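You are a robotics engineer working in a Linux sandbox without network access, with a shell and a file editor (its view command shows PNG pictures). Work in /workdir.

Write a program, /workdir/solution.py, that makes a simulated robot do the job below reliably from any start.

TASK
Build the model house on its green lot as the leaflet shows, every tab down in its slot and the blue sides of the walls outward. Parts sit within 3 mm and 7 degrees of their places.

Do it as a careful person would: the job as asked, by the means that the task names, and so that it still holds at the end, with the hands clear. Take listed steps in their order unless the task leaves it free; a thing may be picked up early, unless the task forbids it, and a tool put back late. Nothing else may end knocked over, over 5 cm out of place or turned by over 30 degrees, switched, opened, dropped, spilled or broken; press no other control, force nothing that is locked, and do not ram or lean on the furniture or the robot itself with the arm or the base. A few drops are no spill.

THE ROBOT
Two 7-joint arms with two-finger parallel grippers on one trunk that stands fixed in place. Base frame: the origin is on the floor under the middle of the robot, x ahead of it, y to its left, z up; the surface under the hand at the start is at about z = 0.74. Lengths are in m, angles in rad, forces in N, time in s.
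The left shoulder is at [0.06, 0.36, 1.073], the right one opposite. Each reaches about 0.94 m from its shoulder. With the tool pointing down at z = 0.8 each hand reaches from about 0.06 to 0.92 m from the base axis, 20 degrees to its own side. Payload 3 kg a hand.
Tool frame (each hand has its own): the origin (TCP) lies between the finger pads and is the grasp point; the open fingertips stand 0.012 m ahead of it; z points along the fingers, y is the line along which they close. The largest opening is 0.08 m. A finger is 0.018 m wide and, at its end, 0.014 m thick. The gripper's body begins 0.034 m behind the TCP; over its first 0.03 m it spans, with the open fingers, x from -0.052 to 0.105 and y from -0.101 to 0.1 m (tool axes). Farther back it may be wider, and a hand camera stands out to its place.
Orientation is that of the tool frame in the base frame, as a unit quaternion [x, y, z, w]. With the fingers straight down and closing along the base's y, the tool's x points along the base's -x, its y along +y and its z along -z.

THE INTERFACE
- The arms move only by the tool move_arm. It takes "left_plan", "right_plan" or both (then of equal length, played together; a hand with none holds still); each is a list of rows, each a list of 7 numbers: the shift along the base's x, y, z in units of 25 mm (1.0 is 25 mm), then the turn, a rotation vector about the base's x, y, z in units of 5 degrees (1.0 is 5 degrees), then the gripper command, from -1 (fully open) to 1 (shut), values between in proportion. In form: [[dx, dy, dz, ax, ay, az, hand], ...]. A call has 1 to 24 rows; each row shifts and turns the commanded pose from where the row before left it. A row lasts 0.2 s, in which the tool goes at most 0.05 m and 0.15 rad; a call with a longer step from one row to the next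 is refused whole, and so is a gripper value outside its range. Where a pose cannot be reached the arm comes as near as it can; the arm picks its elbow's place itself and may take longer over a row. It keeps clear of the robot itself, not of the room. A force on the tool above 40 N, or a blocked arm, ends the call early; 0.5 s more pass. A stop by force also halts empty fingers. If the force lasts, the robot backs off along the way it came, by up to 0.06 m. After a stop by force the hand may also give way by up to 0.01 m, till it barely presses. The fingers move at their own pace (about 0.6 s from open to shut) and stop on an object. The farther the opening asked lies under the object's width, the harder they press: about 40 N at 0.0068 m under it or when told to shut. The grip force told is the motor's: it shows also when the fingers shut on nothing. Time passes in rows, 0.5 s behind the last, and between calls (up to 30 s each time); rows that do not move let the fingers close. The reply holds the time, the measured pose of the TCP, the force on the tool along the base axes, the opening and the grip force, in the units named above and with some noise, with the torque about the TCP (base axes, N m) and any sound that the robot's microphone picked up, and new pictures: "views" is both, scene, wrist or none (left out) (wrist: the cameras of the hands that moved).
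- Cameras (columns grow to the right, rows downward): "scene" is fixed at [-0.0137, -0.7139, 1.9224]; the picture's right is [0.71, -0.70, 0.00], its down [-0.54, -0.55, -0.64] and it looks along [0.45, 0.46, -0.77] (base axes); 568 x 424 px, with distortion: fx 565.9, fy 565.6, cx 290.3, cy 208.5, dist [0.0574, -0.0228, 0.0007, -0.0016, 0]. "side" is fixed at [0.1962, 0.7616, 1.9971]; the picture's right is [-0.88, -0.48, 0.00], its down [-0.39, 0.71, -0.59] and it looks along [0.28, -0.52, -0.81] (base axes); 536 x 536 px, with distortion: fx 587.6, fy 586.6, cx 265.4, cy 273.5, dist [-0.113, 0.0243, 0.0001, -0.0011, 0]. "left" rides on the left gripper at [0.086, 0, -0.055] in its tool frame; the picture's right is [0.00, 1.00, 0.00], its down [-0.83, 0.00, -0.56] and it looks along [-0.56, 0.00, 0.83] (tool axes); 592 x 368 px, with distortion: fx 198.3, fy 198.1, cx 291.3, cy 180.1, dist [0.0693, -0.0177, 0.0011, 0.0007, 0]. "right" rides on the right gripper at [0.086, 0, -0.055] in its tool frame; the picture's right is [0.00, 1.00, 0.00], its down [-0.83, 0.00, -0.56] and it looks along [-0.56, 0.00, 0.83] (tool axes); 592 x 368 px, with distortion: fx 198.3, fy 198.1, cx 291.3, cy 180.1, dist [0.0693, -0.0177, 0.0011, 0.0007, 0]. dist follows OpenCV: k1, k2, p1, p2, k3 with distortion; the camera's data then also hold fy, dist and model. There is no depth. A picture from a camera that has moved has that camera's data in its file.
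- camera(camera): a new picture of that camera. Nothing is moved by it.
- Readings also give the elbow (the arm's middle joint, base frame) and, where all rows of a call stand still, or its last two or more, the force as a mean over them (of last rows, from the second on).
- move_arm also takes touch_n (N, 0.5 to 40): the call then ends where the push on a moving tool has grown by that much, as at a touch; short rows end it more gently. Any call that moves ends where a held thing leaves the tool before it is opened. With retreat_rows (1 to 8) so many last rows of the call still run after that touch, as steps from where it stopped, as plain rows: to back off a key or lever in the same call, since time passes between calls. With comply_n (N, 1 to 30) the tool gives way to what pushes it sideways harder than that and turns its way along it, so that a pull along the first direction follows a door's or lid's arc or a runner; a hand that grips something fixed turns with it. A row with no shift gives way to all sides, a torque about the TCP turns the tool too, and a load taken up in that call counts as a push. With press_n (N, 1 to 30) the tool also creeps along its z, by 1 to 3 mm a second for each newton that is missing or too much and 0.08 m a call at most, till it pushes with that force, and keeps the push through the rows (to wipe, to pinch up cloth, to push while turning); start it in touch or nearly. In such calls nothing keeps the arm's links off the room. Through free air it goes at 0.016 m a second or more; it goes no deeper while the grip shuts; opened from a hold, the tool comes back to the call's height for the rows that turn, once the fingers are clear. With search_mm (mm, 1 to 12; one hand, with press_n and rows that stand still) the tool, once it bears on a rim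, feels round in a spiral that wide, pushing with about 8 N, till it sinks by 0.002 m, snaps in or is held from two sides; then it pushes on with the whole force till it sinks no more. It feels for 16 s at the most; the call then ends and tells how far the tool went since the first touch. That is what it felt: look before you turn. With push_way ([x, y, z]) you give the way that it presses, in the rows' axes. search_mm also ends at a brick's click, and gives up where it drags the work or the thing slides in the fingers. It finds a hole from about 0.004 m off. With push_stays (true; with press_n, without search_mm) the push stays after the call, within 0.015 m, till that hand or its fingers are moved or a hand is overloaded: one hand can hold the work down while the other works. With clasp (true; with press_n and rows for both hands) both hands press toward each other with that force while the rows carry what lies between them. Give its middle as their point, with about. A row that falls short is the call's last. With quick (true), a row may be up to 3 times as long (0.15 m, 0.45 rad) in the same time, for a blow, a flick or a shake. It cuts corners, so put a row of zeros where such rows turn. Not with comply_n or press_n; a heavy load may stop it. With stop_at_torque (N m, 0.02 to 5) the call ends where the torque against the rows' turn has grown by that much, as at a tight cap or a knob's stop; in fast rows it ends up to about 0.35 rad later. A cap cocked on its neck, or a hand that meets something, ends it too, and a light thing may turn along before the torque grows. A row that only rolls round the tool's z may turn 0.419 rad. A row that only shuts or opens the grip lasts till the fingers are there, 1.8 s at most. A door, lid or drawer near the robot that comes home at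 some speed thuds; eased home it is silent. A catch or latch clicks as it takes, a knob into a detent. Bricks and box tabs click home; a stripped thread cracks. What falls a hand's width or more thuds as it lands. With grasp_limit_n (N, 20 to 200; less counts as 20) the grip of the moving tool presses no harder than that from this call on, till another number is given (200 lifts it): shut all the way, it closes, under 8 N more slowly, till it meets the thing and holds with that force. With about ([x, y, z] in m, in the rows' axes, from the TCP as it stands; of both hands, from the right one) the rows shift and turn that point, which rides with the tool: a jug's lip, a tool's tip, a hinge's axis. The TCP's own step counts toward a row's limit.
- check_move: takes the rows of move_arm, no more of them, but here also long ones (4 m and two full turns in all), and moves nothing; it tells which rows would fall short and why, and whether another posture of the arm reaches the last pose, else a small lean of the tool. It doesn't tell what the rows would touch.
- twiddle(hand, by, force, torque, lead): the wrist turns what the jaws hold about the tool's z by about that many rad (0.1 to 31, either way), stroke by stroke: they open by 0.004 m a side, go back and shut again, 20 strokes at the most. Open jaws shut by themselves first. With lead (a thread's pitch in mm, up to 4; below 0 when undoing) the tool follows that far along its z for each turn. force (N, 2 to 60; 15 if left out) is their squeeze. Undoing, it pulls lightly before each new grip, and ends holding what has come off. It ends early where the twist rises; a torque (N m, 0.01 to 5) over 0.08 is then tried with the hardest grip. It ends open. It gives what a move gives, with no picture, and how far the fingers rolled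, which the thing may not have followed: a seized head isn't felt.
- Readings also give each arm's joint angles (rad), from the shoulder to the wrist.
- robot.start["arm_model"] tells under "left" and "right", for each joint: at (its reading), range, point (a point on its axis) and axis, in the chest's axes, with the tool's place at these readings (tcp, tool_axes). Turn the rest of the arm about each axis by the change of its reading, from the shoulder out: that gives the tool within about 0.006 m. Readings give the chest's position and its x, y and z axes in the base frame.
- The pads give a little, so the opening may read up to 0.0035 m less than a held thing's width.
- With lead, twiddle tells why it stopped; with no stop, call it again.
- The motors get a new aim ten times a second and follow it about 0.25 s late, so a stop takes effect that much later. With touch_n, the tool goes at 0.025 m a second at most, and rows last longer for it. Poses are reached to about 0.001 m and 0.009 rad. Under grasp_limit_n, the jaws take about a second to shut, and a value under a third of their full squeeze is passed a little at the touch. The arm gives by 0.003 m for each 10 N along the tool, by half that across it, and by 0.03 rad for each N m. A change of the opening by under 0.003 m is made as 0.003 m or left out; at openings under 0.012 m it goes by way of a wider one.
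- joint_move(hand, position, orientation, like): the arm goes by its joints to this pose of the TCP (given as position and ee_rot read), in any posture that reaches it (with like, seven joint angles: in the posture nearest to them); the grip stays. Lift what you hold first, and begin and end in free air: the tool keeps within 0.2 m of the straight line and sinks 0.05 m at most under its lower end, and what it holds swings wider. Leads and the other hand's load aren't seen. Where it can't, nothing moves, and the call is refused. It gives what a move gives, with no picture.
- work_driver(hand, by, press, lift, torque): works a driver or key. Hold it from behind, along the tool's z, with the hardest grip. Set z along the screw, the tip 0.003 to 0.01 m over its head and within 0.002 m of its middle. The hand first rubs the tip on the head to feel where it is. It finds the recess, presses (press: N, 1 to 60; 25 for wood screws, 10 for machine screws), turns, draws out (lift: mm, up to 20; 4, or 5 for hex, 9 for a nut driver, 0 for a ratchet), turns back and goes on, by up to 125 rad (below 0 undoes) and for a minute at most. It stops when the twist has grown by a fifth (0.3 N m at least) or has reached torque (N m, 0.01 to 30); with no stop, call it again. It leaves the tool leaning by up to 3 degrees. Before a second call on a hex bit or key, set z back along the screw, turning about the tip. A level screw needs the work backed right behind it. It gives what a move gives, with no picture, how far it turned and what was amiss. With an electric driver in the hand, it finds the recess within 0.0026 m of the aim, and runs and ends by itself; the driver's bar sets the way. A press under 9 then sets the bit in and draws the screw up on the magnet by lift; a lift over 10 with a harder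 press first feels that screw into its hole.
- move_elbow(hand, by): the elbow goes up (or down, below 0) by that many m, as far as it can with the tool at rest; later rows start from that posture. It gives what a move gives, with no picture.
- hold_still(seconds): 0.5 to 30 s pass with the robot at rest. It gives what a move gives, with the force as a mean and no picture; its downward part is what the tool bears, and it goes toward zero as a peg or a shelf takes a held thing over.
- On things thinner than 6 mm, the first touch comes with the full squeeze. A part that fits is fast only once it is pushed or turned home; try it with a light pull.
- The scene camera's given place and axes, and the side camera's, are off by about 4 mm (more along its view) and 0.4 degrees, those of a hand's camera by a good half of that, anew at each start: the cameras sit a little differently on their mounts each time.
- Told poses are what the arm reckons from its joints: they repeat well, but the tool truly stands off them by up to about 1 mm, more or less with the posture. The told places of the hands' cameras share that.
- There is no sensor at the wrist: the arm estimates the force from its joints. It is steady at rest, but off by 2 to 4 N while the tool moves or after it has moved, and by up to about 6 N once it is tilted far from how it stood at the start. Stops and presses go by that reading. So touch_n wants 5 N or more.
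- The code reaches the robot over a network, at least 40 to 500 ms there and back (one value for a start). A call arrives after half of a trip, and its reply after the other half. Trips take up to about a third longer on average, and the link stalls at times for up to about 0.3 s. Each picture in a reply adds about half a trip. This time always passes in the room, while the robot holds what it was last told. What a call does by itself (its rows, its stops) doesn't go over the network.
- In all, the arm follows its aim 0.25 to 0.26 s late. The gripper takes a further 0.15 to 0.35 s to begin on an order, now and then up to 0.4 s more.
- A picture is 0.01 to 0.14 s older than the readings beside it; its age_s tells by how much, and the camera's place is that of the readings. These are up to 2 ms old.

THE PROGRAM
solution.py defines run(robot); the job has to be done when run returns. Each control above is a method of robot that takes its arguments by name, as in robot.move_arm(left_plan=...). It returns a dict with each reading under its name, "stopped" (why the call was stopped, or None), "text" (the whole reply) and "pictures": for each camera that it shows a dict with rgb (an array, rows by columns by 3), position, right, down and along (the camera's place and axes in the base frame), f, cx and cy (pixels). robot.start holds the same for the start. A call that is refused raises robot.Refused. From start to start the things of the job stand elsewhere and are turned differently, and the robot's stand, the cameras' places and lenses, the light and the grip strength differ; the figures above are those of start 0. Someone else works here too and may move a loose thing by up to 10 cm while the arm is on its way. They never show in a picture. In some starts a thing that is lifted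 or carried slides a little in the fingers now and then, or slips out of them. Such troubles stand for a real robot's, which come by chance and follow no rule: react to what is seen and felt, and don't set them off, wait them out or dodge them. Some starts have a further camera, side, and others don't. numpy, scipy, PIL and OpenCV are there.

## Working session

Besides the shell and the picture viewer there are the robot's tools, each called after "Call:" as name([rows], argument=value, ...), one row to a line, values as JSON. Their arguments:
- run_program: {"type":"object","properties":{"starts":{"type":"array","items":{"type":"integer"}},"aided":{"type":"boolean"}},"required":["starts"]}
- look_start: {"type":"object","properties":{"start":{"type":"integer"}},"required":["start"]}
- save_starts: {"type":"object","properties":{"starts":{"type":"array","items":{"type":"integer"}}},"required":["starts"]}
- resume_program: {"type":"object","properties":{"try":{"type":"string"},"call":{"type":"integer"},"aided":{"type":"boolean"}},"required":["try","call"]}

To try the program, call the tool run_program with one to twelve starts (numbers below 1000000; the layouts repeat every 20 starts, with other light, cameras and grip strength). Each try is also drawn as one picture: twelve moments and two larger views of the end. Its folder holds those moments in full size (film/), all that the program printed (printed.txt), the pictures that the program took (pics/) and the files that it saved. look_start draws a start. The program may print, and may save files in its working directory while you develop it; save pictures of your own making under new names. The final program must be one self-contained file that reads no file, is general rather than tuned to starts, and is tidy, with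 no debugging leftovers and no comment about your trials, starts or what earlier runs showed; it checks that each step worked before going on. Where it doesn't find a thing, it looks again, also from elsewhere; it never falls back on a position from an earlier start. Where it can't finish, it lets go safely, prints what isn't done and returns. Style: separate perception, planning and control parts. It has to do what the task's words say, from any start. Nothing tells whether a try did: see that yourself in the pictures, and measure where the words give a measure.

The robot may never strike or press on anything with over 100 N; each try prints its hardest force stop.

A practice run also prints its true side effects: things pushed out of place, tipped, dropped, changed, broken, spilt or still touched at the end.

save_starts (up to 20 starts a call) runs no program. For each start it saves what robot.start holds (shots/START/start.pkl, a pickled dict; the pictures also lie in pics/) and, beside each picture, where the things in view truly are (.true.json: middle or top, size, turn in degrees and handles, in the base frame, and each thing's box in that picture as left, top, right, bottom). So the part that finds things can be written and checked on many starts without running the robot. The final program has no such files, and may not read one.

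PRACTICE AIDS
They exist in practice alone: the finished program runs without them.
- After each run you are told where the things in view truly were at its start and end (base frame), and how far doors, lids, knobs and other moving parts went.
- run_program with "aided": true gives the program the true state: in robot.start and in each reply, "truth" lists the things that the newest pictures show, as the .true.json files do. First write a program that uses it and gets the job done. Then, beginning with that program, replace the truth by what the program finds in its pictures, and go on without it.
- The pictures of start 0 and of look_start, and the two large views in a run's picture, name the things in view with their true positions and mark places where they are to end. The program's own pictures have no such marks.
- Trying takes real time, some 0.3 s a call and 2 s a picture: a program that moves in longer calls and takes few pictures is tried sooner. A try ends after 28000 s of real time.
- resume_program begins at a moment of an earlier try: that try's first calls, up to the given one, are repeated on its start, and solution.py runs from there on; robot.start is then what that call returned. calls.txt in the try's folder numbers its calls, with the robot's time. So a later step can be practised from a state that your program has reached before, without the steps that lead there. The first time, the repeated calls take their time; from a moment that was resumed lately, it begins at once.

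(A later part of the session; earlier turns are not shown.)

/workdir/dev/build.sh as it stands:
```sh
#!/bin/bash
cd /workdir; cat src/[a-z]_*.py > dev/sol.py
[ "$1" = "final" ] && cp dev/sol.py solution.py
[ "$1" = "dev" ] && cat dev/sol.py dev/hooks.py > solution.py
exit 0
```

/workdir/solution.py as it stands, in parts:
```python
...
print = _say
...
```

```bash
cd /workdir; sed -n '/locate fence/,$p' runs/039_start250/log.txt | cut -c1-215 | head -150
```

```text
  29    60   21 locate fence
  35    74   21  search fence v2 c2.6 e0.77 n2621 ok at [598. 403. 766.] z[ -0.   0. 100.] ERR[0.3 0.9 2. ]
  35    74   22 take fence
  35    74   23  pick NONE
  35    74   27  pick NONE
  35    74   27 dislodge fence
  35    74   27  take fence 0.002
  35    74   32   pick left tilt15 g[43.8  0.  28.4] o14
  35    74   32   pick_up fence
  38    89   32    confirm True c2.3 e0.84 n825 ok [ 0.1  0.  -0.1] [-0.   0.  -0.1] ERR[0.4 0.9 2. ]
  39    92   32    feel left - left [ 0.1 -0.4 -0.1] [-0.1 -0.1  0.2] F[ 1.5  1.2 -0.9] w14.2
  40    94   32    feel left - left [-0.2 -0.5 -0.3] [ 0.  -0.2  0.2] F[0.5 0.4 0.2] w14.2
  41    96   32    take w4.0 F[0.1 0.2 0.1]
  42    98   32    feel left - left [ 0.3 -0.8  0.3] [0. 0. 0.] F[ 2.5  0.6 -1.8] w4.0
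  42    98   33 place NONE
  42    98   35 hand_over left
  42    98   36  plan route fence 0.7s NEW len 0.53 risk 0.019 peak 0.07 hmean 127 hmax 155 OLD False
  44   107   36  raise_elbow left 0.10->0.04
  48   112   37  fit_in_hand c1.4 e0.75 n3174 ok in tool [4.5 0.2 2.2] [-0.1 -0.4 -0.1] ERR[ 1.7  1.5 -2.6]
  48   112   37 SAY setback: the fence has shifted in the fingers
  48   112   37 recover Setback('the fence has shifted in the fingers')
  48   112   37 place NONE
  48   112   40 hand_over left
  53   125   40  fit_in_hand c1.4 e0.72 n3437 ok in tool [-0.4  0.1 -0.1] [-0. -0.  0.] ERR[ 1.1  1.2 -2.6]
  54   129   40  feel right - left [-0.6 -0.6  0.1] [-0.   0.2 -0.2] F[0.3 0.2 1.6] w48.0
  55   131   40  feel right - left [ 0.3 -0.2 -0.3] [-0.   0.2 -0.2] F[ 2.6 -1.1  2.4] w48.0
  56   133   40  take w31.4 F[1.4 1.7 4. ]
  59   140   40 place NONE
  59   140   41 hand_over right
  59   140   41  plan route fence 0.4s NEW len 0.43 risk 0.030 peak 0.10 hmean 156 hmax 164 OLD False
  61   146   41  raise_elbow right 0.08->0.05
  64   154   41  raise_elbow left 0.07->0.02
  66   154   42  fit_in_hand c1.8 e0.55 n2853 BAD in tool [ 0.1  0.  -0. ] [-0.   0.4  0. ] ERR[2.3 2.3 1. ]
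  67   158   42  feel left - left [-0.2 -0.1 -0.2] [-0.1  0.1  0. ] F[ 0.5 -1.2 -2.1] w21.0
  68   160   42  feel left - left [-0.2 -0.1 -0.4] [-0.1  0.1  0. ] F[ 0.  -0.9 -1.3] w21.0
  69   161   42  take w4.1 F[ 0.3 -1.  -1.3]
  72   169   43 place left tilt7 k1 c0.9
  72   169   43 insert left
  72   169   43  plan route fence 0.5s NEW len 0.32 risk 0.003 peak 0.04 hmean 69 hmax 150 OLD False
  75   178   43  post_observer d(tool) [   4. -246.  229.]
  77   178   44  fit_in_hand c1.7 e0.75 n1391 ok in tool [-3.3 -0.3 -0.9] [0.  1.6 0.2] ERR[-0.5  0.8  1.6]
  77   178   44  fit_with_lot part c1.8 e0.77 n1387 ok lot c2.5 e0.93 n63872 ok dlot [-0.2  0.8  0.4] [0.1 0.  0. ] seat [-1.8 -3.6 26.5] [ 6.9 -1.3 -0.5] slack ['[-0.1  0.3  0.3] [-0.1 -0.1  0. ]']
  77   178   44 SAY setback: the fence or the lot has shifted
  77   178   44 recover Setback('the fence or the lot has shifted')
  77   178   44 place left tilt1 k0 c50.5
  77   178   44 insert left
  80   187   44  post_observer d(tool) [   8. -258.  116.]
  82   187   45  fit_in_hand c1.8 e0.80 n1851 ok in tool [0.5 0.3 4. ] [-0.1  3.6 -0.1] ERR[-0.7  1.7  0.9]
  82   187   45  fit_with_lot part c1.9 e0.80 n1862 ok lot c2.5 e0.91 n72878 ok dlot [-0.1 -0.1 -0.2] [-0.  0. -0.] seat [ 2.1  0.3 18.5] [ 0.1 -3.8  0.1] slack ['[0.  0.3 0.7] [-0.1 -0.1  0. ]']
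  83   190   45  feel left - left [ 0.2  0.3 -0.1] [-0.1 -0.3 -0. ] F[ 0.5 -1.9 -0.8] w4.1
  85   190   46  fit_in_hand c2.1 e0.80 n1867 ok in tool [-0.2  0.1  0.2] [ 0.   0.3 -0. ] ERR[0.3 0.6 1.1]
  85   190   46  fit_with_lot part c2.1 e0.79 n1922 ok lot c2.4 e0.89 n73595 ok dlot [ 0.2 -0.  -0.2] [ 0. -0.  0.] seat [ 0.5  0.2 21.6] [-0.1 -0.7  0. ] slack ['[-0.1  0.2  0.7] [-0.1 -0.1  0.1]']
  85   190   46  lower left
  86   195   46   feel left - left [-0.1 -0.2  0.1] [ 0.1 -0.   0.1] F[-0.1 -1.8  0.6] w4.1
  87   198   46   feel left - left [ 0.4 -0.7  7.3] [0.1 0.1 0. ] F[-3.4  1.7 11.3] w4.1
  88   201   46   feel left - left [ 0.6 -0.5  7.2] [-0.2 -0.2  0. ] F[-3.7  2.8 21.4] w4.1
  91   202   46  fit_in_hand c1.0 e0.78 n1674 ok in tool [-0.6 -0.4 -0.1] [ 0.  -0.9  0.2] ERR[0.2 0.5 0.2]
  91   202   47  fit_with_lot part c0.9 e0.78 n1577 ok lot c2.4 e0.89 n74884 ok dlot [-0.2  0.   0.1] [-0.  0.  0.] seat [ 3.3 -0.8  4.4] [-0.1 -3.4 -0.3] slack ['[-0.   0.2  0.4] [-0.1 -0.1  0.1]']
  95   206   47 fit_with_lot part c1.6 e0.81 n2207 ok lot c2.4 e0.91 n68955 ok dlot [0.4 0.1 0.1] [ 0. -0. -0.] seat [ 2.7 -0.2  3.6] [-0.1 -4.9 -0.4] slack ['[ 0.4 -0.   0.4] [-0.1 -0.1 -0.1]']
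 101   226   48  feel right - left [ 0.4 -0.  -0.1] [ 0.1  0.2 -0. ] F[-0.2 -1.8  2.1] w0.0
 102   228   48  feel right - left [ 0.6  0.4 -0.1] [-0.1 -0.2 -0.1] F[ 0.7 -1.9  1. ] w0.0
 103   230   48 unhook True
 103   230   48 press fence
 106   240   48  feel right - left [ 0.7 -0.1  5.4] [ 0.1 -0.2  0. ] F[-1.4 -3.4 11.9] w0.0
 113   251   49 fit_with_lot part c1.9 e0.81 n2708 ok lot c2.6 e0.91 n68979 ok dlot [-0.7 -1.4 -0.1] [-0.1  0.   0.1] seat [-0.6  0.6 -0.5] [ 0.6 -0.   0. ] slack ['[ 0.1 -0.2 -0.1] [-0.  0. -0.]']
 113   251   49 SAY 2.5 -4.5 False let go (array([ 2.7, -1.5,  2.6]), [0.598, -0.028, 0.751]) check True (array([-0.1,  0.9, -2.4]), [0.598, -0.028, 0.751])
 113   251   49 locate fence
 117   258   49  search fence v2 c2.0 e0.81 n2529 ok at [ 630. -118.  771.] z[  0.  -0. 100.] ERR[-0.2 -0.6  2.3]
 117   258   49 take fence
 117   258   50  pick right tilt0 g[ 0.   0.  28.8] o21
 117   258   50  pick_up fence
 120   265   50   confirm True c2.7 e0.92 n1327 ok [ 0.1 -0.4 -0. ] [0.  0.1 0.1] ERR[-0.1 -1.   2.3]
 121   269   50   feel right - left [-0.1  0.1 -0.5] [ 0.2 -0.1  0.1] F[1.7 0.8 2.9] w20.6
 122   270   50   feel right - left [ 0.2  0.1 -0.2] [-0.3  0.1  0.1] F[1.5 0.8 1.6] w20.6
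 123   272   50   take w3.8 F[1.4 0.8 1.5]
 124   274   50   feel right - left [ 0.2 -0.3 -0.4] [0. 0. 0.] F[ 0.6 -0.5 -0.5] w3.8
 124   274   50 place right tilt7 k1 c0.3
 124   274   50 insert right
 127   281   50  post_observer d(tool) [ 118. -214.  142.]
 129   281   51  fit_in_hand c2.7 e0.76 n2755 ok in tool [ 0.7 -0.1  0.1] [-0.   1.5 -0.1] ERR[-0.3 -1.1  1.2]
 129   281   51  fit_with_lot part c2.7 e0.84 n2780 ok lot c2.8 e0.96 n98677 ok dlot [ 0.5 -0.3 -0.2] [-0.  0.  0.] seat [-0.8 -3.  25.6] [6.9 0.5 0.2] slack ['[0.5 0.2 1.1] [-0.1  0.1 -0.1]']
 129   281   51  lower right
 130   286   51   feel right - left [ 0.1  0.2 -0.1] [ 0.2 -0.2 -0.4] F[-0.1  0.   0.7] w3.8
 131   289   51   feel right - left [ 0.1 -0.3  2.4] [-0.1  0.2 -0.2] F[-1.1  0.9  4.5] w3.8
 134   290   51  fit_in_hand c2.6 e0.81 n2399 ok in tool [ 0.3 -0.2  0.6] [ 0.   0.8 -0.1] ERR[-0.3 -1.   1.8]
 134   290   51  fit_with_lot part c2.6 e0.82 n2459 ok lot c2.8 e0.95 n106501 ok dlot [ 0.3 -0.3  0.1] [ 0.  0. -0.] seat [-2.1 -0.8  5.6] [6.9 5.4 0.1] slack ['[0.8 0.4 1.1] [-0.1  0.1 -0.1]']
 138   294   52 fit_with_lot part c2.3 e0.75 n2869 ok lot c2.7 e0.97 n92448 ok dlot [-0.2 -0.   0.2] [-0.  0. -0.] seat [-1.9  0.2  4.8] [-0.2  5.  -0. ] slack ['[0.7 0.5 1.3] [-0.1  0.1 -0.1]']
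 140   301   53  raise_elbow right 0.12->0.06
 144   311   53  feel left - left [ 0.3 -0.1 -0.7] [ 0.2  0.2 -0.2] F[-0.4 -0.1 -0.1] w0.0
 145   314   53  feel left - left [-0.2 -0.4 -0.9] [ 0.2  0.2 -0.2] F[ 0.  -0.3 -1.8] w0.0
 146   316   53 unhook True
 146   316   53 press fence
 149   324   53  feel left - left [ 0.3 -0.8  5.9] [ 0.  -0.3 -0.2] F[-1.9  2.2  9.3] w0.0
 155   333   53 raise_elbow left 0.08->0.06
 156   333   54 fit_with_lot part c2.3 e0.77 n2722 ok lot c2.8 e0.95 n87118 ok dlot [ 0.3  1.4 -0.5] [ 0.  -0.  -0.2] seat [-0.4  0.2 -0.2] [-0.9  0.1 -0. ] slack ['[-0.4 -0.2 -0. ] [ 0.1 -0.   0.1]']
 156   333   54 SAY -2.5 4.5 False let go (array([-1.9,  0.5,  2.6]), [0.598, -0.028, 0.751]) check True (array([-0.8,  0.2, -2.1]), [0.598, -0.028, 0.751])
 156   333   54 locate fence
 160   339   54  search fence v2 c2.3 e0.77 n2868 ok at [ 630. -116.  771.] z[  0.  -0. 100.] ERR[0.5 0.7 2. ]
 160   339   55 take fence
 160   339   55  pick right tilt0 g[ 0.   0.  28.8] o21
 160   339   55  pick_up fence
 164   350   55   confirm True c2.6 e0.94 n1319 ok [-0.2 -1.3 -0.1] [ 0.1  0.  -0. ] ERR[ 0.2 -0.6  2. ]
 165   353   55   feel right - left [0.4 0.2 0.1] [-0.3  0.   0.1] F[ 0.2 -0.9  1.8] w20.8
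 166   355   55   feel right - left [ 0.4 -0.  -0.4] [ 0.1 -0.1 -0.1] F[-1.  -0.6  1.6] w20.8
 167   356   55   take w3.8 F[-0.9 -0.8  1.9]
 168   358   55   feel right - left [-0.1  0.  -0.5] [0. 0. 0.] F[ 1.1 -1.1  0.3] w3.8
 168   358   55 place right tilt7 k1 c0.3
 168   358   55 insert right
 170   364   55  post_observer d(tool) [ 118. -215.  140.]
 172   364   56  fit_in_hand c2.6 e0.82 n2711 ok in tool [ 0.6 -0.3 -0. ] [ 0.1  0.3 -0.1] ERR[-0.2 -0.9  1.2]
 172   364   56  fit_with_lot part c2.6 e0.82 n2745 ok lot c2.7 e0.96 n97607 ok dlot [-0.4 -1.3  0.1] [-0.   0.   0.1] seat [-1.1 -1.8 26. ] [7.2 0.5 0.3] slack ['[0.6 0.1 1.4] [-0.1  0.1 -0.1]']
 172   364   56  lower right
 173   369   56   feel right - left [ 0.2 -0.7 -0.2] [ 0.2 -0.1  0. ] F[-0.3  0.3  2.2] w3.8
 174   372   56   feel right - left [ 0.3 -0.6  3.8] [-0.2 -0.3  0. ] F[-2.5  0.7  8.8] w3.8
 177   373   56  fit_in_hand c2.5 e0.78 n2673 ok in tool [2.  0.1 2. ] [-0.  -0.2  0.1] ERR[-1.4 -1.  -0.2]
 177   373   57  fit_with_lot part c2.5 e0.79 n2737 ok lot c2.8 e0.95 n104774 ok dlot [-0.1  0.2  0.2] [ 0. -0.  0.] seat [ 3.  -1.3  6.4] [ 6.8 -2.6 -0.3] slack ['[0.5 0.2 1.2] [-0.1  0.1 -0.1]']
 178   376   57  feel right - left [-0.5  0.1 -0.9] [-0.   0.1  0. ] F[-0.5  0.9 -0.1] w3.8
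 180   376   57  fit_in_hand c2.5 e0.77 n2941 ok in tool [1.7 0.  2.1] [-0.   0.3  0. ] ERR[-1.9 -0.9 -0.4]
 180   376   57  fit_with_lot part c2.6 e0.75 n2894 ok lot c2.7 e0.96 n100256 ok dlot [ 0.1 -0.2 -0. ] [-0.  0. -0.] seat [ 2.4 -0.8 23.7] [ 6.8 -2.  -0.3] slack ['[0.5 0.2 1.4] [-0.1  0.1 -0.1]']
 181   378   57  feel right - left [-0.  -0.3 -0.6] [ 0.2 -0.  -0.2] F[0.3 1.9 1.8] w3.8
 183   378   58  fit_in_hand c2.6 e0.80 n2693 ok in tool [ 0.  -0.1  0.3] [ 0. -0. -0.] ERR[-0.3 -0.7  0.8]
 183   378   58  fit_with_lot part c2.6 e0.84 n2735 ok lot c2.8 e0.96 n98137 ok dlot [0.1 0.1 0. ] [-0.  0.  0.] seat [-0.  -3.6 25.3] [ 7.1 -0.2 -0.1] slack ['[0.6 0.2 1.2] [-0.1  0.1 -0.1]']
 183   378   58  lower right
 184   382   58   feel right - left [-0.1 -0.4 -0.8] [ 0.  -0.2 -0.2] F[ 0.2 -1.6  0.9] w3.8
 185   385   58   feel right - left [-0.3 -0.3  0.1] [-0.4  0.1 -0.1] F[1.1 0.4 1. ] w3.8
 187   385   59  fit_in_hand c2.6 e0.83 n2408 ok in tool [ 0.2 -0.   0.3] [-0.   0.1 -0.1] ERR[ 0.3 -1.1  1.2]
 187   385   59  fit_with_lot part c2.5 e0.83 n2483 ok lot c2.8 e0.95 n104093 ok dlot [-0.2 -0.1  0. ] [ 0.  0. -0.] seat [-0.2 -0.8  3. ] [ 6.6 -0.1 -0. ] slack ['[0.6 0.2 1.4] [-0.1  0.1 -0.1]']
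 191   389   60 fit_with_lot part c2.4 e0.76 n2612 ok lot c2.7 e0.97 n90566 ok dlot [-0.3  0.1  0. ] [0.  0.  0.1] seat [ 0.1 -0.   0. ] [-0.4 -0.1 -0.3] slack ['[0.3 0.2 1.5] [-0.1  0.1 -0.1]']
 191   389   60 SAY 2.5 -2 True let go (array([-0.5,  1.4, -2.4]), [0.598, -0.028, 0.751]) check True (array([-0.3,  1.3, -2.4]), [0.598, -0.028, 0.751])
 191   389   60 locate fence
 196   400   60  search fence v2 c2.3 e0.82 n2662 ok at [ 631. -116.  771.] z[  0.  -0. 100.] ERR[0.8 0.7 2.4]
 196   400   60 take fence
 196   400   61  pick right tilt0 g[ 0.   0.  28.8] o21
 196   400   61  pick_up fence
 198   406   61   raise_elbow left 0.18->0.07
 199   407   61   unwind left 0.07->0.07 [-0.1 -0.7 -0.3  2.6 -0.2  1.2 -0.3]
 202   412   61   confirm True c2.6 e0.94 n1320 ok [-0.1 -1.7 -0.1] [ 0.1  0.1 -0. ] ERR[ 0.6 -1.   2.3]
 203   416   61   feel right - left [-0.4  0.4  0.6] [-0.  -0.3  0.1] F[-0.4  0.1  1. ] w20.8
 204   418   61   feel right - left [ 0.1 -0.3  0.1] [-0.1 -0.3  0.1] F[ 0.1 -1.2  0.8] w20.8
 205   419   61   take w3.8 F[ 0.  -1.   0.8]
 206   421   61   feel right - left [-0.6 -0.1 -0.5] [0. 0. 0.] F[ 1.7  0.1 -0.4] w3.8
 206   421   61 place right tilt7 k1 c0.3
 206   421   61 insert right
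 208   427   61  post_observer d(tool) [ 117. -215.  142.]
 210   427   62  fit_in_hand c2.5 e0.79 n2655 ok in tool [ 2.2 -0.3  2.1] [ 0.1  0.1 -0.1] ERR[-1.3 -0.3 -0.5]
 210   427   62  fit_with_lot part c2.6 e0.85 n2723 ok lot c2.7 e0.96 n98365 ok dlot [ 0.4 -0.1 -0.1] [-0.  0. -0.] seat [-0.4 -3.3 25.2] [6.9 0.1 0. ] slack ['[0.7 0.3 1.1] [-0.1  0.2 -0.1]']
 210   427   62  lower right
 211   431   62   feel right - left [ 0.3 -0.2 -0.5] [-0.1  0.1  0. ] F[ 0.8 -0.5 -1. ] w3.8
 212   434   62   feel right - left [ 1.  -0.5  1.2] [ 0.  -0.2  0. ] F[2.8 0.3 3.9] w3.8
 215   435   62  fit_in_hand c2.5 e0.82 n2458 ok in tool [ 0.1 -0.1  0. ] [-0.   0.3 -0.1] ERR[-0.2 -1.3  1.2]
```

```bash
cd /workdir/dev; ./build.sh final; awk 'length>120' ../solution.py | head; python -m pyflakes ../solution.py 2>&1 | head; md5sum ../solution.py; cp ../solution.py /tmp/solution_040.py; rm -rf /tmp/src_040; cp -r ../src /tmp/src_040; diff /tmp/solution_038.py ../solution.py | grep -c '^[<>]'; (timeout 400 python fake.py 11 > /tmp/o0 2>&1 & timeout 400 python fake.py 4:0.15:3 > /tmp/o1 2>&1; wait); tail -n 5 /tmp/o0 /tmp/o1; md5sum ../solution.py
```

```text
python3.13: No module named pyflakes
1a03c1334dd41767ea148948a34590c8  ../solution.py
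64
==> /tmp/o0 <==
== 11
the house is built
calls 455 sim 853 cpu 140
truly unseated []

==> /tmp/o1 <==
setback: the sign slipped out of the fingers
setback: the sign slipped out of the fingers
the house is built
calls 563 sim 1060 cpu 185
truly unseated []
1a03c1334dd41767ea148948a34590c8  ../solution.py
```

Call:
run_program(starts=[252,253,254,255,256,257,258,259,260,261])

```text
start 252: the program ran to its end; ended at 1079 s after 516 calls; force stops 0; side effects: none; picture: runs/040_start252/film.png
truly, at the start (base frame, m): model lot middle [0.713, 0.002, 0.751], turned -87.0 degrees; notched hall wall middle [0.683, 0.241, 0.778], turned 29.0 degrees; cross wall middle [0.667, 0.271, 0.778], turned 29.0 degrees; cross wall middle [0.651, 0.301, 0.778], turned 29.0 degrees; window wall middle [0.634, 0.33, 0.779], turned 29.0 degrees; door wall middle [0.618, 0.36, 0.779], turned 29.0 degrees; gable wall middle [0.602, 0.39, 0.793], turned 29.0 degrees; gable wall middle [0.585, 0.42, 0.793], turned 29.0 degrees; picket fence middle [0.569, 0.45, 0.764], turned 29.0 degrees; model chimney middle [0.64, -0.227, 0.804], turned -91.0 degrees; model porch middle [0.543, -0.487, 0.766], turned -6.0 degrees; model cypress middle [0.527, -0.081, 0.753], turned 65.0 degrees; model cypress middle [0.666, -0.544, 0.753], turned -17.0 degrees; model cherry tree middle [0.465, -0.274, 0.774], turned 132.0 degrees; model yard sign middle [0.563, -0.554, 0.768], turned -51.0 degrees; model roof middle [0.884, -0.354, 0.764], turned -104.0 degrees
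truly, at the end (base frame, m): model lot middle [0.713, 0.002, 0.751], turned -87.0 degrees; notched hall wall middle [0.743, 0.014, 0.783], turned 93.0 degrees; cross wall middle [0.741, 0.045, 0.783], turned -177.0 degrees; cross wall middle [0.745, -0.018, 0.783], turned -177.0 degrees; window wall middle [0.795, 0.017, 0.785], turned 93.0 degrees; door wall middle [0.691, 0.011, 0.785], turned -87.0 degrees; gable wall middle [0.738, 0.1, 0.798], turned -177.0 degrees; gable wall middle [0.748, -0.073, 0.798], turned 3.0 degrees; picket fence middle [0.625, -0.033, 0.769], turned -87.0 degrees; model chimney middle [0.748, -0.087, 0.809], turned -87.0 degrees; model porch middle [0.673, 0.045, 0.78], turned -87.0 degrees; model cypress middle [0.728, 0.131, 0.801], turned -153.0 degrees; model cypress middle [0.776, 0.133, 0.801], turned 72.0 degrees; model cherry tree middle [0.66, -0.121, 0.787], turned 172.0 degrees; model yard sign middle [0.635, 0.109, 0.781], turned -87.0 degrees; model roof middle [0.743, 0.013, 0.836], turned -87.0 degrees
setback: there was no room to take the roof
the house is built

start 253: the program ran to its end; ended at 1241 s after 521 calls; force stops 0; side effects: none; picture: runs/040_start253/film.png
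truly, at the start (base frame, m): model lot middle [0.568, 0.058, 0.751], turned 178.0 degrees; notched hall wall middle [0.681, 0.296, 0.778], turned 2.0 degrees; cross wall middle [0.68, 0.33, 0.778], turned 2.0 degrees; cross wall middle [0.679, 0.364, 0.778], turned 2.0 degrees; window wall middle [0.678, 0.398, 0.779], turned 2.0 degrees; door wall middle [0.676, 0.432, 0.779], turned 2.0 degrees; gable wall middle [0.675, 0.466, 0.793], turned 2.0 degrees; gable wall middle [0.674, 0.5, 0.793], turned 2.0 degrees; picket fence middle [0.673, 0.534, 0.764], turned 2.0 degrees; model chimney middle [0.565, -0.16, 0.804], turned -90.0 degrees; model porch middle [0.799, -0.062, 0.766], turned 61.0 degrees; model cypress middle [0.493, -0.228, 0.753], turned -154.0 degrees; model cypress middle [0.57, -0.502, 0.753], turned 152.0 degrees; model cherry tree middle [0.436, -0.354, 0.774], turned 73.0 degrees; model yard sign middle [0.637, -0.148, 0.768], turned -18.0 degrees; model roof middle [0.775, -0.378, 0.764], turned 23.0 degrees
truly, at the end (base frame, m): model lot middle [0.569, 0.058, 0.751], turned 178.0 degrees; notched hall wall middle [0.578, 0.027, 0.783], turned -2.0 degrees; cross wall middle [0.61, 0.026, 0.783], turned -92.0 degrees; cross wall middle [0.546, 0.028, 0.783], turned -92.0 degrees; window wall middle [0.576, -0.025, 0.785], turned -2.0 degrees; door wall middle [0.579, 0.079, 0.785], turned 178.0 degrees; gable wall middle [0.664, 0.025, 0.798], turned 88.0 degrees; gable wall middle [0.491, 0.03, 0.798], turned -92.0 degrees; picket fence middle [0.542, 0.149, 0.769], turned 178.0 degrees; model chimney middle [0.477, 0.031, 0.809], turned 178.0 degrees; model porch middle [0.615, 0.094, 0.78], turned -2.0 degrees; model cypress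 middle [0.696, 0.031, 0.801], turned -51.0 degrees; model cypress middle [0.694, -0.017, 0.801], turned 66.0 degrees; model cherry tree middle [0.45, 0.122, 0.787], turned 169.0 degrees; model yard sign middle [0.682, 0.126, 0.781], turned 178.0 degrees; model roof middle [0.578, 0.027, 0.836], turned 178.0 degrees
the house is built

start 254: the program ran to its end; ended at 1332 s after 560 calls; force stops 0; side effects: none; picture: runs/040_start254/film.png
truly, at the start (base frame, m): model lot middle [0.696, 0.054, 0.751], turned -97.0 degrees; notched hall wall middle [0.749, 0.281, 0.778], turned 2.0 degrees; cross wall middle [0.748, 0.315, 0.778], turned 2.0 degrees; cross wall middle [0.747, 0.349, 0.778], turned 2.0 degrees; window wall middle [0.746, 0.383, 0.779], turned 2.0 degrees; door wall middle [0.745, 0.417, 0.779], turned 2.0 degrees; gable wall middle [0.744, 0.451, 0.793], turned 2.0 degrees; gable wall middle [0.743, 0.485, 0.793], turned 2.0 degrees; picket fence middle [0.742, 0.519, 0.764], turned 2.0 degrees; model chimney middle [0.68, -0.153, 0.804], turned -89.0 degrees; model porch middle [0.491, -0.128, 0.766], turned 97.0 degrees; model cypress middle [0.602, -0.263, 0.753], turned -117.0 degrees; model cypress middle [0.629, -0.351, 0.753], turned 29.0 degrees; model cherry tree middle [0.821, -0.412, 0.774], turned 168.0 degrees; model yard sign middle [0.563, -0.412, 0.768], turned 116.0 degrees; model roof middle [0.879, -0.284, 0.764], turned -172.0 degrees
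truly, at the end (base frame, m): model lot middle [0.696, 0.054, 0.751], turned -97.0 degrees; notched hall wall middle [0.728, 0.06, 0.783], turned -97.0 degrees; cross wall middle [0.731, 0.092, 0.783], turned -7.0 degrees; cross wall middle [0.724, 0.029, 0.783], turned 173.0 degrees; window wall middle [0.779, 0.054, 0.785], turned 83.0 degrees; door wall middle [0.676, 0.067, 0.785], turned -97.0 degrees; gable wall middle [0.738, 0.146, 0.798], turned 173.0 degrees; gable wall middle [0.717, -0.026, 0.798], turned -7.0 degrees; picket fence middle [0.604, 0.035, 0.769], turned -97.0 degrees; model chimney middle [0.715, -0.04, 0.809], turned -97.0 degrees; model porch middle [0.664, 0.103, 0.78], turned -97.0 degrees; model cypress middle [0.734, 0.178, 0.801], turned -12.0 degrees; model cypress middle [0.781, 0.172, 0.801], turned -42.0 degrees; model cherry tree middle [0.622, -0.057, 0.787], turned -173.0 degrees; model yard sign middle [0.639, 0.173, 0.781], turned -97.0 degrees; model roof middle [0.728, 0.059, 0.836], turned -97.0 degrees
setback: the roof or the lot has shifted
setback: the roof is not seen to be seated
the house is built

start 255: the program ran to its end; ended at 1294 s after 517 calls; force stops 0; side effects: none; picture: runs/040_start255/film.png
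truly, at the start (base frame, m): model lot middle [0.589, -0.037, 0.751], turned -17.0 degrees; notched hall wall middle [0.693, 0.186, 0.778], turned 0.0 degrees; cross wall middle [0.692, 0.22, 0.778], turned 0.0 degrees; cross wall middle [0.692, 0.254, 0.778], turned 0.0 degrees; window wall middle [0.692, 0.288, 0.779], turned 0.0 degrees; door wall middle [0.692, 0.322, 0.779], turned 0.0 degrees; gable wall middle [0.692, 0.356, 0.793], turned 0.0 degrees; gable wall middle [0.692, 0.39, 0.793], turned 0.0 degrees; picket fence middle [0.692, 0.424, 0.764], turned 0.0 degrees; model chimney middle [0.572, -0.288, 0.804], turned -88.0 degrees; model porch middle [0.506, -0.55, 0.76], turned 166.0 degrees; model cypress middle [0.514, -0.587, 0.753], turned -158.0 degrees; model cypress middle [0.531, -0.479, 0.753], turned -172.0 degrees; model cherry tree middle [0.381, -0.306, 0.774], turned -162.0 degrees; model yard sign middle [0.645, -0.575, 0.745], turned 100.0 degrees; model roof middle [0.81, -0.448, 0.764], turned 157.0 degrees
truly, at the end (base frame, m): model lot middle [0.589, -0.037, 0.751], turned -17.0 degrees; notched hall wall middle [0.588, -0.006, 0.783], turned -17.0 degrees; cross wall middle [0.557, 0.003, 0.783], turned -107.0 degrees; cross wall middle [0.619, -0.015, 0.783], turned -107.0 degrees; window wall middle [0.603, 0.044, 0.785], turned 164.0 degrees; door wall middle [0.573, -0.056, 0.785], turned -16.0 degrees; gable wall middle [0.505, 0.019, 0.798], turned -107.0 degrees; gable wall middle [0.672, -0.031, 0.798], turned 73.0 degrees; picket fence middle [0.592, -0.132, 0.769], turned -17.0 degrees; model chimney middle [0.684, -0.035, 0.809], turned -17.0 degrees; model porch middle [0.535, -0.061, 0.78], turned -17.0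 degrees; model cypress middle [0.473, 0.02, 0.801], turned 141.0 degrees; model cypress middle [0.487, 0.067, 0.801], turned 133.0 degrees; model cherry tree middle [0.687, -0.129, 0.787], turned 166.0 degrees; model yard sign middle [0.462, -0.075, 0.781], turned -17.0 degrees; model roof middle [0.589, -0.006, 0.836], turned -17.0 degrees
setback: there was no room to take the cypress
the house is built

start 256: the program ran to its end; ended at 1327 s after 544 calls; force stops 0; side effects: none; picture: runs/040_start256/film.png
truly, at the start (base frame, m): model lot middle [0.713, 0.06, 0.751], turned -179.0 degrees; notched hall wall middle [0.619, 0.237, 0.778], turned 21.0 degrees; cross wall middle [0.607, 0.269, 0.778], turned 21.0 degrees; cross wall middle [0.595, 0.301, 0.778], turned 21.0 degrees; window wall middle [0.582, 0.332, 0.779], turned 21.0 degrees; door wall middle [0.57, 0.364, 0.779], turned 21.0 degrees; gable wall middle [0.558, 0.396, 0.793], turned 21.0 degrees; gable wall middle [0.545, 0.427, 0.793], turned 21.0 degrees; picket fence middle [0.533, 0.459, 0.764], turned 21.0 degrees; model chimney middle [0.615, -0.21, 0.804], turned -90.0 degrees; model porch middle [0.49, -0.261, 0.766], turned 16.0 degrees; model cypress middle [0.55, -0.182, 0.753], turned 113.0 degrees; model cypress middle [0.653, -0.54, 0.753], turned 136.0 degrees; model cherry tree middle [0.573, -0.551, 0.774], turned -70.0 degrees; model yard sign middle [0.755, -0.313, 0.768], turned 65.0 degrees; model roof middle [0.769, -0.145, 0.764], turned -178.0 degrees
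truly, at the end (base frame, m): model lot middle [0.713, 0.06, 0.751], turned -179.0 degrees; notched hall wall middle [0.724, 0.031, 0.783], turned 1.0 degrees; cross wall middle [0.755, 0.032, 0.783], turned 91.0 degrees; cross wall middle [0.691, 0.03, 0.783], turned -89.0 degrees; window wall middle [0.724, -0.021, 0.785], turned 1.0 degrees; door wall middle [0.722, 0.083, 0.785], turned -179.0 degrees; gable wall middle [0.81, 0.033, 0.798], turned 91.0 degrees; gable wall middle [0.636, 0.029, 0.798], turned -89.0 degrees; picket fence middle [0.681, 0.15, 0.769], turned -179.0 degrees; model chimney middle [0.623, 0.029, 0.809], turned -178.0 degrees; model porch middle [0.757, 0.1, 0.78], turned 1.0 degrees; model cypress middle [0.841, 0.041, 0.801], turned -138.0 degrees; model cypress middle [0.842, -0.007, 0.801], turned -138.0 degrees; model cherry tree middle [0.592, 0.118, 0.787], turned 77.0 degrees; model yard sign middle [0.822, 0.135, 0.781], turned -179.0 degrees; model roof middle [0.724, 0.031, 0.836], turned -179.0 degrees
setback: the cypress is not seen to be seated
setback: the sign has to be taken anew
the house is built

start 257: the program ran to its end; ended at 1350 s after 549 calls; force stops 0; side effects: none; picture: runs/040_start257/film.png
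truly, at the start (base frame, m): model lot middle [0.679, 0.013, 0.751], turned 174.0 degrees; notched hall wall middle [0.769, 0.234, 0.778], turned -6.0 degrees; cross wall middle [0.773, 0.268, 0.778], turned -6.0 degrees; cross wall middle [0.777, 0.302, 0.778], turned -6.0 degrees; window wall middle [0.781, 0.336, 0.779], turned -6.0 degrees; door wall middle [0.784, 0.369, 0.779], turned -6.0 degrees; gable wall middle [0.788, 0.403, 0.793], turned -6.0 degrees; gable wall middle [0.792, 0.437, 0.793], turned -6.0 degrees; picket fence middle [0.796, 0.471, 0.764], turned -6.0 degrees; model chimney middle [0.665, -0.21, 0.804], turned -90.0 degrees; model porch middle [0.568, -0.167, 0.766], turned -30.0 degrees; model cypress middle [0.608, -0.532, 0.753], turned 95.0 degrees; model cypress middle [0.566, -0.359, 0.753], turned 115.0 degrees; model cherry tree middle [0.7, -0.585, 0.774], turned 158.0 degrees; model yard sign middle [0.781, -0.408, 0.768], turned -58.0 degrees; model roof middle [0.847, -0.258, 0.764], turned -78.0 degrees
truly, at the end (base frame, m): model lot middle [0.679, 0.013, 0.751], turned 174.0 degrees; notched hall wall middle [0.687, -0.017, 0.783], turned -6.0 degrees; cross wall middle [0.718, -0.02, 0.783], turned -96.0 degrees; cross wall middle [0.655, -0.014, 0.783], turned -96.0 degrees; window wall middle [0.682, -0.069, 0.785], turned -6.0 degrees; door wall middle [0.691, 0.034, 0.785], turned 174.0 degrees; gable wall middle [0.773, -0.026, 0.798], turned 85.0 degrees; gable wall middle [0.6, -0.009, 0.798], turned -96.0 degrees; picket fence middle [0.658, 0.106, 0.769], turned 174.0 degrees; model chimney middle [0.586, -0.007, 0.809], turned 174.0 degrees; model porch middle [0.728, 0.047, 0.78], turned 175.0 degrees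; model cypress middle [0.8, -0.069, 0.801], turned -115.0 degrees; model cypress middle [0.805, -0.021, 0.801], turned -115.0 degrees; model cherry tree middle [0.565, 0.085, 0.787], turned -81.0 degrees; model yard sign middle [0.797, 0.074, 0.781], turned 174.0 degrees; model roof middle [0.686, -0.017, 0.836], turned 174.0 degrees
the house is built

start 258: the program ran to its end; ended at 1218 s after 540 calls; force stops 0; side effects: none; picture: runs/040_start258/film.png
truly, at the start (base frame, m): model lot middle [0.646, -0.003, 0.751], turned -89.0 degrees; notched hall wall middle [0.624, 0.216, 0.778], turned -11.0 degrees; cross wall middle [0.63, 0.25, 0.778], turned -11.0 degrees; cross wall middle [0.636, 0.283, 0.778], turned -11.0 degrees; window wall middle [0.643, 0.317, 0.779], turned -11.0 degrees; door wall middle [0.649, 0.35, 0.779], turned -11.0 degrees; gable wall middle [0.655, 0.383, 0.793], turned -11.0 degrees; gable wall middle [0.662, 0.417, 0.793], turned -11.0 degrees; picket fence middle [0.668, 0.45, 0.764], turned -11.0 degrees; model chimney middle [0.615, -0.21, 0.804], turned -90.0 degrees; model porch middle [0.677, -0.339, 0.766], turned -89.0 degrees; model cypress middle [0.523, -0.282, 0.753], turned -126.0 degrees; model cypress middle [0.428, -0.479, 0.753], turned -4.0 degrees; model cherry tree middle [0.416, -0.406, 0.774], turned 133.0 degrees; model yard sign middle [0.869, -0.091, 0.768], turned 163.0 degrees; model roof middle [0.837, -0.345, 0.764], turned -121.0 degrees
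truly, at the end (base frame, m): model lot middle [0.646, -0.003, 0.751], turned -89.0 degrees; notched hall wall middle [0.677, 0.007, 0.783], turned -89.0 degrees; cross wall middle [0.676, 0.039, 0.783], turned 1.0 degrees; cross wall middle [0.677, -0.025, 0.783], turned 1.0 degrees; window wall middle [0.729, 0.007, 0.785], turned 91.0 degrees; door wall middle [0.625, 0.006, 0.785], turned -89.0 degrees; gable wall middle [0.675, 0.094, 0.799], turned -179.0 degrees; gable wall middle [0.677, -0.08, 0.798], turned 1.0 degrees; picket fence middle [0.557, -0.034, 0.769], turned -89.0 degrees; model chimney middle [0.677, -0.094, 0.809], turned -89.0 degrees; model porch middle [0.608, 0.041, 0.78], turned -89.0 degrees; model cypress middle [0.715, 0.125, 0.801], turned -18.0 degrees; model cypress middle [0.667, 0.125, 0.801], turned 148.0 degrees; model cherry tree middle [0.588, -0.124, 0.787], turned 145.0 degrees; model yard sign middle [0.573, 0.107, 0.781], turned -90.0 degrees; model roof middle [0.676, 0.006, 0.836], turned -89.0 degrees
setback: the roof or the lot has shifted
setback: the roof is not seen to be seated
the house is built

start 259: the program ran to its end; ended at 1387 s after 577 calls; force stops 0; side effects: none; picture: runs/040_start259/film.png
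truly, at the start (base frame, m): model lot middle [0.623, -0.078, 0.751], turned -166.0 degrees; notched hall wall middle [0.677, 0.142, 0.778], turned 7.0 degrees; cross wall middle [0.673, 0.176, 0.778], turned 7.0 degrees; cross wall middle [0.669, 0.21, 0.778], turned 7.0 degrees; window wall middle [0.665, 0.243, 0.779], turned 7.0 degrees; door wall middle [0.661, 0.277, 0.779], turned 7.0 degrees; gable wall middle [0.656, 0.311, 0.793], turned 7.0 degrees; gable wall middle [0.652, 0.345, 0.793], turned 7.0 degrees; picket fence middle [0.648, 0.378, 0.764], turned 7.0 degrees; model chimney middle [0.665, -0.31, 0.804], turned -90.0 degrees; model porch middle [0.522, -0.393, 0.766], turned 158.0 degrees; model cypress middle [0.836, -0.187, 0.753], turned -51.0 degrees; model cypress middle [0.606, -0.558, 0.756], turned -72.0 degrees; model cherry tree middle [0.749, -0.502, 0.774], turned 179.0 degrees; model yard sign middle [0.56, -0.463, 0.768], turned -77.0 degrees; model roof middle [0.888, -0.483, 0.764], turned -105.0 degrees
truly, at the end (base frame, m): model lot middle [0.623, -0.078, 0.751], turned -166.0 degrees; notched hall wall middle [0.641, -0.104, 0.783], turned -166.0 degrees; cross wall middle [0.672, -0.097, 0.783], turned -76.0 degrees; cross wall middle [0.61, -0.112, 0.783], turned -76.0 degrees; window wall middle [0.653, -0.155, 0.785], turned 15.0 degrees; door wall middle [0.628, -0.054, 0.785], turned -166.0 degrees; gable wall middle [0.725, -0.083, 0.798], turned 104.0 degrees; gable wall middle [0.557, -0.126, 0.798], turned -76.0 degrees; picket fence middle [0.572, 0.002, 0.769], turned -166.0 degrees; model chimney middle [0.543, -0.129, 0.809], turned -166.0 degrees; model porch middle [0.658, -0.03, 0.78], turned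 -165.0 degrees; model cypress middle [0.753, -0.068, 0.801], turned -112.0 degrees; model cypress middle [0.765, -0.114, 0.801], turned 81.0 degrees; model cherry tree middle [0.493, -0.049, 0.787], turned 164.0 degrees; model yard sign middle [0.713, 0.019, 0.781], turned -166.0 degrees; model roof middle [0.64, -0.105, 0.836], turned -166.0 degrees
setback: there was no room to take the roof
setback: there was no room to take the roof
setback: there was no room to take the cypress
the house is built

start 260: the program ran to its end; ended at 1056 s after 499 calls; force stops 0; side effects: none; picture: runs/040_start260/film.png
truly, at the start (base frame, m): model lot middle [0.566, 0.073, 0.751], turned 12.0 degrees; notched hall wall middle [0.737, 0.303, 0.778], turned 21.0 degrees; cross wall middle [0.724, 0.335, 0.778], turned 21.0 degrees; cross wall middle [0.712, 0.366, 0.778], turned 21.0 degrees; window wall middle [0.7, 0.398, 0.779], turned 21.0 degrees; door wall middle [0.687, 0.43, 0.779], turned 21.0 degrees; gable wall middle [0.675, 0.461, 0.793], turned 21.0 degrees; gable wall middle [0.663, 0.493, 0.793], turned 21.0 degrees; picket fence middle [0.65, 0.525, 0.764], turned 21.0 degrees; model chimney middle [0.565, -0.16, 0.804], turned -90.0 degrees; model porch middle [0.75, -0.354, 0.766], turned 148.0 degrees; model cypress middle [0.515, -0.456, 0.753], turned -166.0 degrees; model cypress middle [0.651, -0.486, 0.753], turned 153.0 degrees; model cherry tree middle [0.412, -0.135, 0.774], turned -26.0 degrees; model yard sign middle [0.711, -0.412, 0.768], turned 180.0 degrees; model roof middle [0.731, -0.217, 0.764], turned 6.0 degrees
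truly, at the end (base frame, m): model lot middle [0.566, 0.073, 0.751], turned 12.0 degrees; notched hall wall middle [0.55, 0.1, 0.783], turned 12.0 degrees; cross wall middle [0.519, 0.094, 0.783], turned -79.0 degrees; cross wall middle [0.582, 0.107, 0.783], turned -78.0 degrees; window wall middle [0.54, 0.151, 0.785], turned -168.0 degrees; door wall middle [0.56, 0.05, 0.785], turned 12.0 degrees; gable wall middle [0.465, 0.083, 0.798], turned -78.0 degrees; gable wall middle [0.635, 0.118, 0.798], turned 102.0 degrees; picket fence middle [0.613, -0.009, 0.769], turned 12.0 degrees; model chimney middle [0.648, 0.121, 0.809], turned -169.0 degrees; model porch middle [0.529, 0.027, 0.78], turned -169.0 degrees; model cypress middle [0.436, 0.069, 0.801], turned 112.0 degrees; model cypress middle [0.426, 0.116, 0.801], turned 127.0 degrees; model cherry tree middle [0.695, 0.039, 0.787], turned 45.0 degrees; model yard sign middle [0.471, -0.019, 0.781], turned 12.0 degrees; model roof middle [0.55, 0.1, 0.836], turned 12.0 degrees
the house is built

start 261: the program ran to its end; ended at 1044 s after 498 calls; force stops 0; side effects: none; picture: runs/040_start261/film.png
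truly, at the start (base frame, m): model lot middle [0.676, 0.004, 0.751], turned -81.0 degrees; notched hall wall middle [0.612, 0.215, 0.778], turned -6.0 degrees; cross wall middle [0.615, 0.249, 0.778], turned -6.0 degrees; cross wall middle [0.619, 0.283, 0.778], turned -6.0 degrees; window wall middle [0.622, 0.316, 0.779], turned -6.0 degrees; door wall middle [0.626, 0.35, 0.779], turned -6.0 degrees; gable wall middle [0.629, 0.384, 0.793], turned -6.0 degrees; gable wall middle [0.633, 0.418, 0.793], turned -6.0 degrees; picket fence middle [0.636, 0.452, 0.764], turned -6.0 degrees; model chimney middle [0.588, -0.212, 0.804], turned -94.0 degrees; model porch middle [0.792, -0.51, 0.766], turned -103.0 degrees; model cypress middle [0.468, -0.096, 0.753], turned -25.0 degrees; model cypress middle [0.654, -0.282, 0.753], turned 121.0 degrees; model cherry tree middle [0.471, -0.261, 0.774], turned -151.0 degrees; model yard sign middle [0.49, -0.453, 0.768], turned -26.0 degrees; model roof middle [0.765, -0.298, 0.764], turned -106.0 degrees
truly, at the end (base frame, m): model lot middle [0.676, 0.004, 0.751], turned -81.0 degrees; notched hall wall middle [0.704, 0.019, 0.783], turned -81.0 degrees; cross wall middle [0.699, 0.05, 0.783], turned 9.0 degrees; cross wall middle [0.709, -0.013, 0.783], turned -170.0 degrees; window wall middle [0.756, 0.027, 0.785], turned 99.0 degrees; door wall middle [0.653, 0.01, 0.785], turned -81.0 degrees; gable wall middle [0.69, 0.105, 0.798], turned -171.0 degrees; gable wall middle [0.719, -0.067, 0.798], turned 9.0 degrees; picket fence middle [0.592, -0.04, 0.769], turned -81.0 degrees; model chimney middle [0.721, -0.08, 0.809], turned -80.0 degrees; model porch middle [0.631, 0.042, 0.78], turned -80.0 degrees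; model cypress middle [0.677, 0.134, 0.801], turned 6.0 degrees; model cypress middle [0.724, 0.141, 0.801], turned 52.0 degrees; model cherry tree middle [0.637, -0.124, 0.787], turned -161.0 degrees; model yard sign middle [0.587, 0.102, 0.781], turned -81.0 degrees; model roof middle [0.704, 0.019, 0.836], turned -81.0 degrees
the house is built
```

```bash
cd /workdir/dev; md5sum ../solution.py /tmp/solution_040.py ../runs/040_start252/solution.py
cat > /tmp/e40.txt <<'E'
252 .713 .002 -87|hall .743 .014 .783 93|cross .741 .045 .783 -177|cross .745 -.018 .783 -177|window .795 .017 .785 93|door .691 .011 .785 -87|gable .738 .1 .798 -177|gable .748 -.073 .798 3|fence .625 -.033 .769 -87|chimney .748 -.087 .809 -87|porch .673 .045 .78 -87|cypress .728 .131 .801 0|cypress .776 .133 .801 0|cherry .66 -.121 .787 0|sign .635 .109 .781 -87|roof .743 .013 .836 -87
253 .569 .058 178|hall .578 .027 .783 -2|cross .61 .026 .783 -92|cross .546 .028 .783 -92|window .576 -.025 .785 -2|door .579 .079 .785 178|gable .664 .025 .798 88|gable .491 .03 .798 -92|fence .542 .149 .769 178|chimney .477 .031 .809 178|porch .615 .094 .78 -2|cypress .696 .031 .801 0|cypress .694 -.017 .801 0|cherry .45 .122 .787 0|sign .682 .126 .781 178|roof .578 .027 .836 178
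254 .696 .054 -97|hall .728 .06 .783 -97|cross .731 .092 .783 -7|cross .724 .029 .783 173|window .779 .054 .785 83|door .676 .067 .785 -97|gable .738 .146 .798 173|gable .717 -.026 .798 -7|fence .604 .035 .769 -97|chimney .715 -.04 .809 -97|porch .664 .103 .78 -97|cypress .734 .178 .801 0|cypress .781 .172 .801 0|cherry .622 -.057 .787 0|sign .639 .173 .781 -97|roof .728 .059 .836 -97
255 .589 -.037 -17|hall .588 -.006 .783 -17|cross .557 .003 .783 -107|cross .619 -.015 .783 -107|window .603 .044 .785 164|door .573 -.056 .785 -16|gable .505 .019 .798 -107|gable .672 -.031 .798 73|fence .592 -.132 .769 -17|chimney .684 -.035 .809 -17|porch .535 -.061 .78 -17|cypress .473 .02 .801 0|cypress .487 .067 .801 0|cherry .687 -.129 .787 0|sign .462 -.075 .781 -17|roof .589 -.006 .836 -17
256 .713 .06 -179|hall .724 .031 .783 1|cross .755 .032 .783 91|cross .691 .03 .783 -89|window .724 -.021 .785 1|door .722 .083 .785 -179|gable .81 .033 .798 91|gable .636 .029 .798 -89|fence .681 .15 .769 -179|chimney .623 .029 .809 -178|porch .757 .1 .78 1|cypress .841 .041 .801 0|cypress .842 -.007 .801 0|cherry .592 .118 .787 0|sign .822 .135 .781 -179|roof .724 .031 .836 -179
257 .679 .013 174|hall .687 -.017 .783 -6|cross .718 -.02 .783 -96|cross .655 -.014 .783 -96|window .682 -.069 .785 -6|door .691 .034 .785 174|gable .773 -.026 .798 85|gable .6 -.009 .798 -96|fence .658 .106 .769 174|chimney .586 -.007 .809 174|porch .728 .047 .78 175|cypress .8 -.069 .801 0|cypress .805 -.021 .801 0|cherry .565 .085 .787 0|sign .797 .074 .781 174|roof .686 -.017 .836 174
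258 .646 -.003 -89|hall .677 .007 .783 -89|cross .676 .039 .783 1|cross .677 -.025 .783 1|window .729 .007 .785 91|door .625 .006 .785 -89|gable .675 .094 .799 -179|gable .677 -.08 .798 1|fence .557 -.034 .769 -89|chimney .677 -.094 .809 -89|porch .608 .041 .78 -89|cypress .715 .125 .801 0|cypress .667 .125 .801 0|cherry .588 -.124 .787 0|sign .573 .107 .781 -90|roof .676 .006 .836 -89
259 .623 -.078 -166|hall .641 -.104 .783 -166|cross .672 -.097 .783 -76|cross .61 -.112 .783 -76|window .653 -.155 .785 15|door .628 -.054 .785 -166|gable .725 -.083 .798 104|gable .557 -.126 .798 -76|fence .572 .002 .769 -166|chimney .543 -.129 .809 -166|porch .658 -.03 .78 -165|cypress .753 -.068 .801 0|cypress .765 -.114 .801 0|cherry .493 -.049 .787 0|sign .713 .019 .781 -166|roof .64 -.105 .836 -166
260 .566 .073 12|hall .55 .1 .783 12|cross .519 .094 .783 -79|cross .582 .107 .783 -78|window .54 .151 .785 -168|door .56 .05 .785 12|gable .465 .083 .798 -78|gable .635 .118 .798 102|fence .613 -.009 .769 12|chimney .648 .121 .809 -169|porch .529 .027 .78 -169|cypress .436 .069 .801 0|cypress .426 .116 .801 0|cherry .695 .039 .787 0|sign .471 -.019 .781 12|roof .55 .1 .836 12
261 .676 .004 -81|hall .704 .019 .783 -81|cross .699 .05 .783 9|cross .709 -.013 .783 -170|window .756 .027 .785 99|door .653 .01 .785 -81|gable .69 .105 .798 -171|gable .719 -.067 .798 9|fence .592 -.04 .769 -81|chimney .721 -.08 .809 -80|porch .631 .042 .78 -80|cypress .677 .134 .801 0|cypress .724 .141 .801 0|cherry .637 -.124 .787 0|sign .587 .102 .781 -81|roof .704 .019 .836 -81
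E
cat > expand.py <<'E'
import sys
for line in open(sys.argv[1]):
    head,*it=line.strip().split('|'); tag,x,y,a=head.split()
    print(tag+': lot middle [%s, %s, .751], turned %s deg; '%(x,y,a)+'; '.join('%s middle [%s, %s, %s], turned %s deg'%tuple(i.split()) for i in it))
E
python expand.py /tmp/e40.txt > ends040.txt; python ends.py ends040.txt
```

```text
1a03c1334dd41767ea148948a34590c8  ../solution.py
1a03c1334dd41767ea148948a34590c8  /tmp/solution_040.py
1a03c1334dd41767ea148948a34590c8  ../runs/040_start252/solution.py
252 parts 15 aside 1.1 (gable) height 0 turn 0 unlisted []
253 parts 15 aside 1.2 (cherry) height 0 turn 0 unlisted []
254 parts 15 aside 1.6 (roof) height 0 turn 0 unlisted []
255 parts 15 aside 1.8 (sign) height 0 turn 1 unlisted []
256 parts 15 aside 1.6 (sign) height 0 turn 1 unlisted []
257 parts 15 aside 1.7 (window) height 0 turn 1 unlisted []
258 parts 15 aside 1.9 (window) height 1 turn 1 unlisted []
259 parts 15 aside 1.5 (gable) height 0 turn 1 unlisted []
260 parts 15 aside 1.9 (sign) height 0 turn 1 unlisted []
261 parts 15 aside 1.5 (cherry) height 0 turn 1 unlisted []
```

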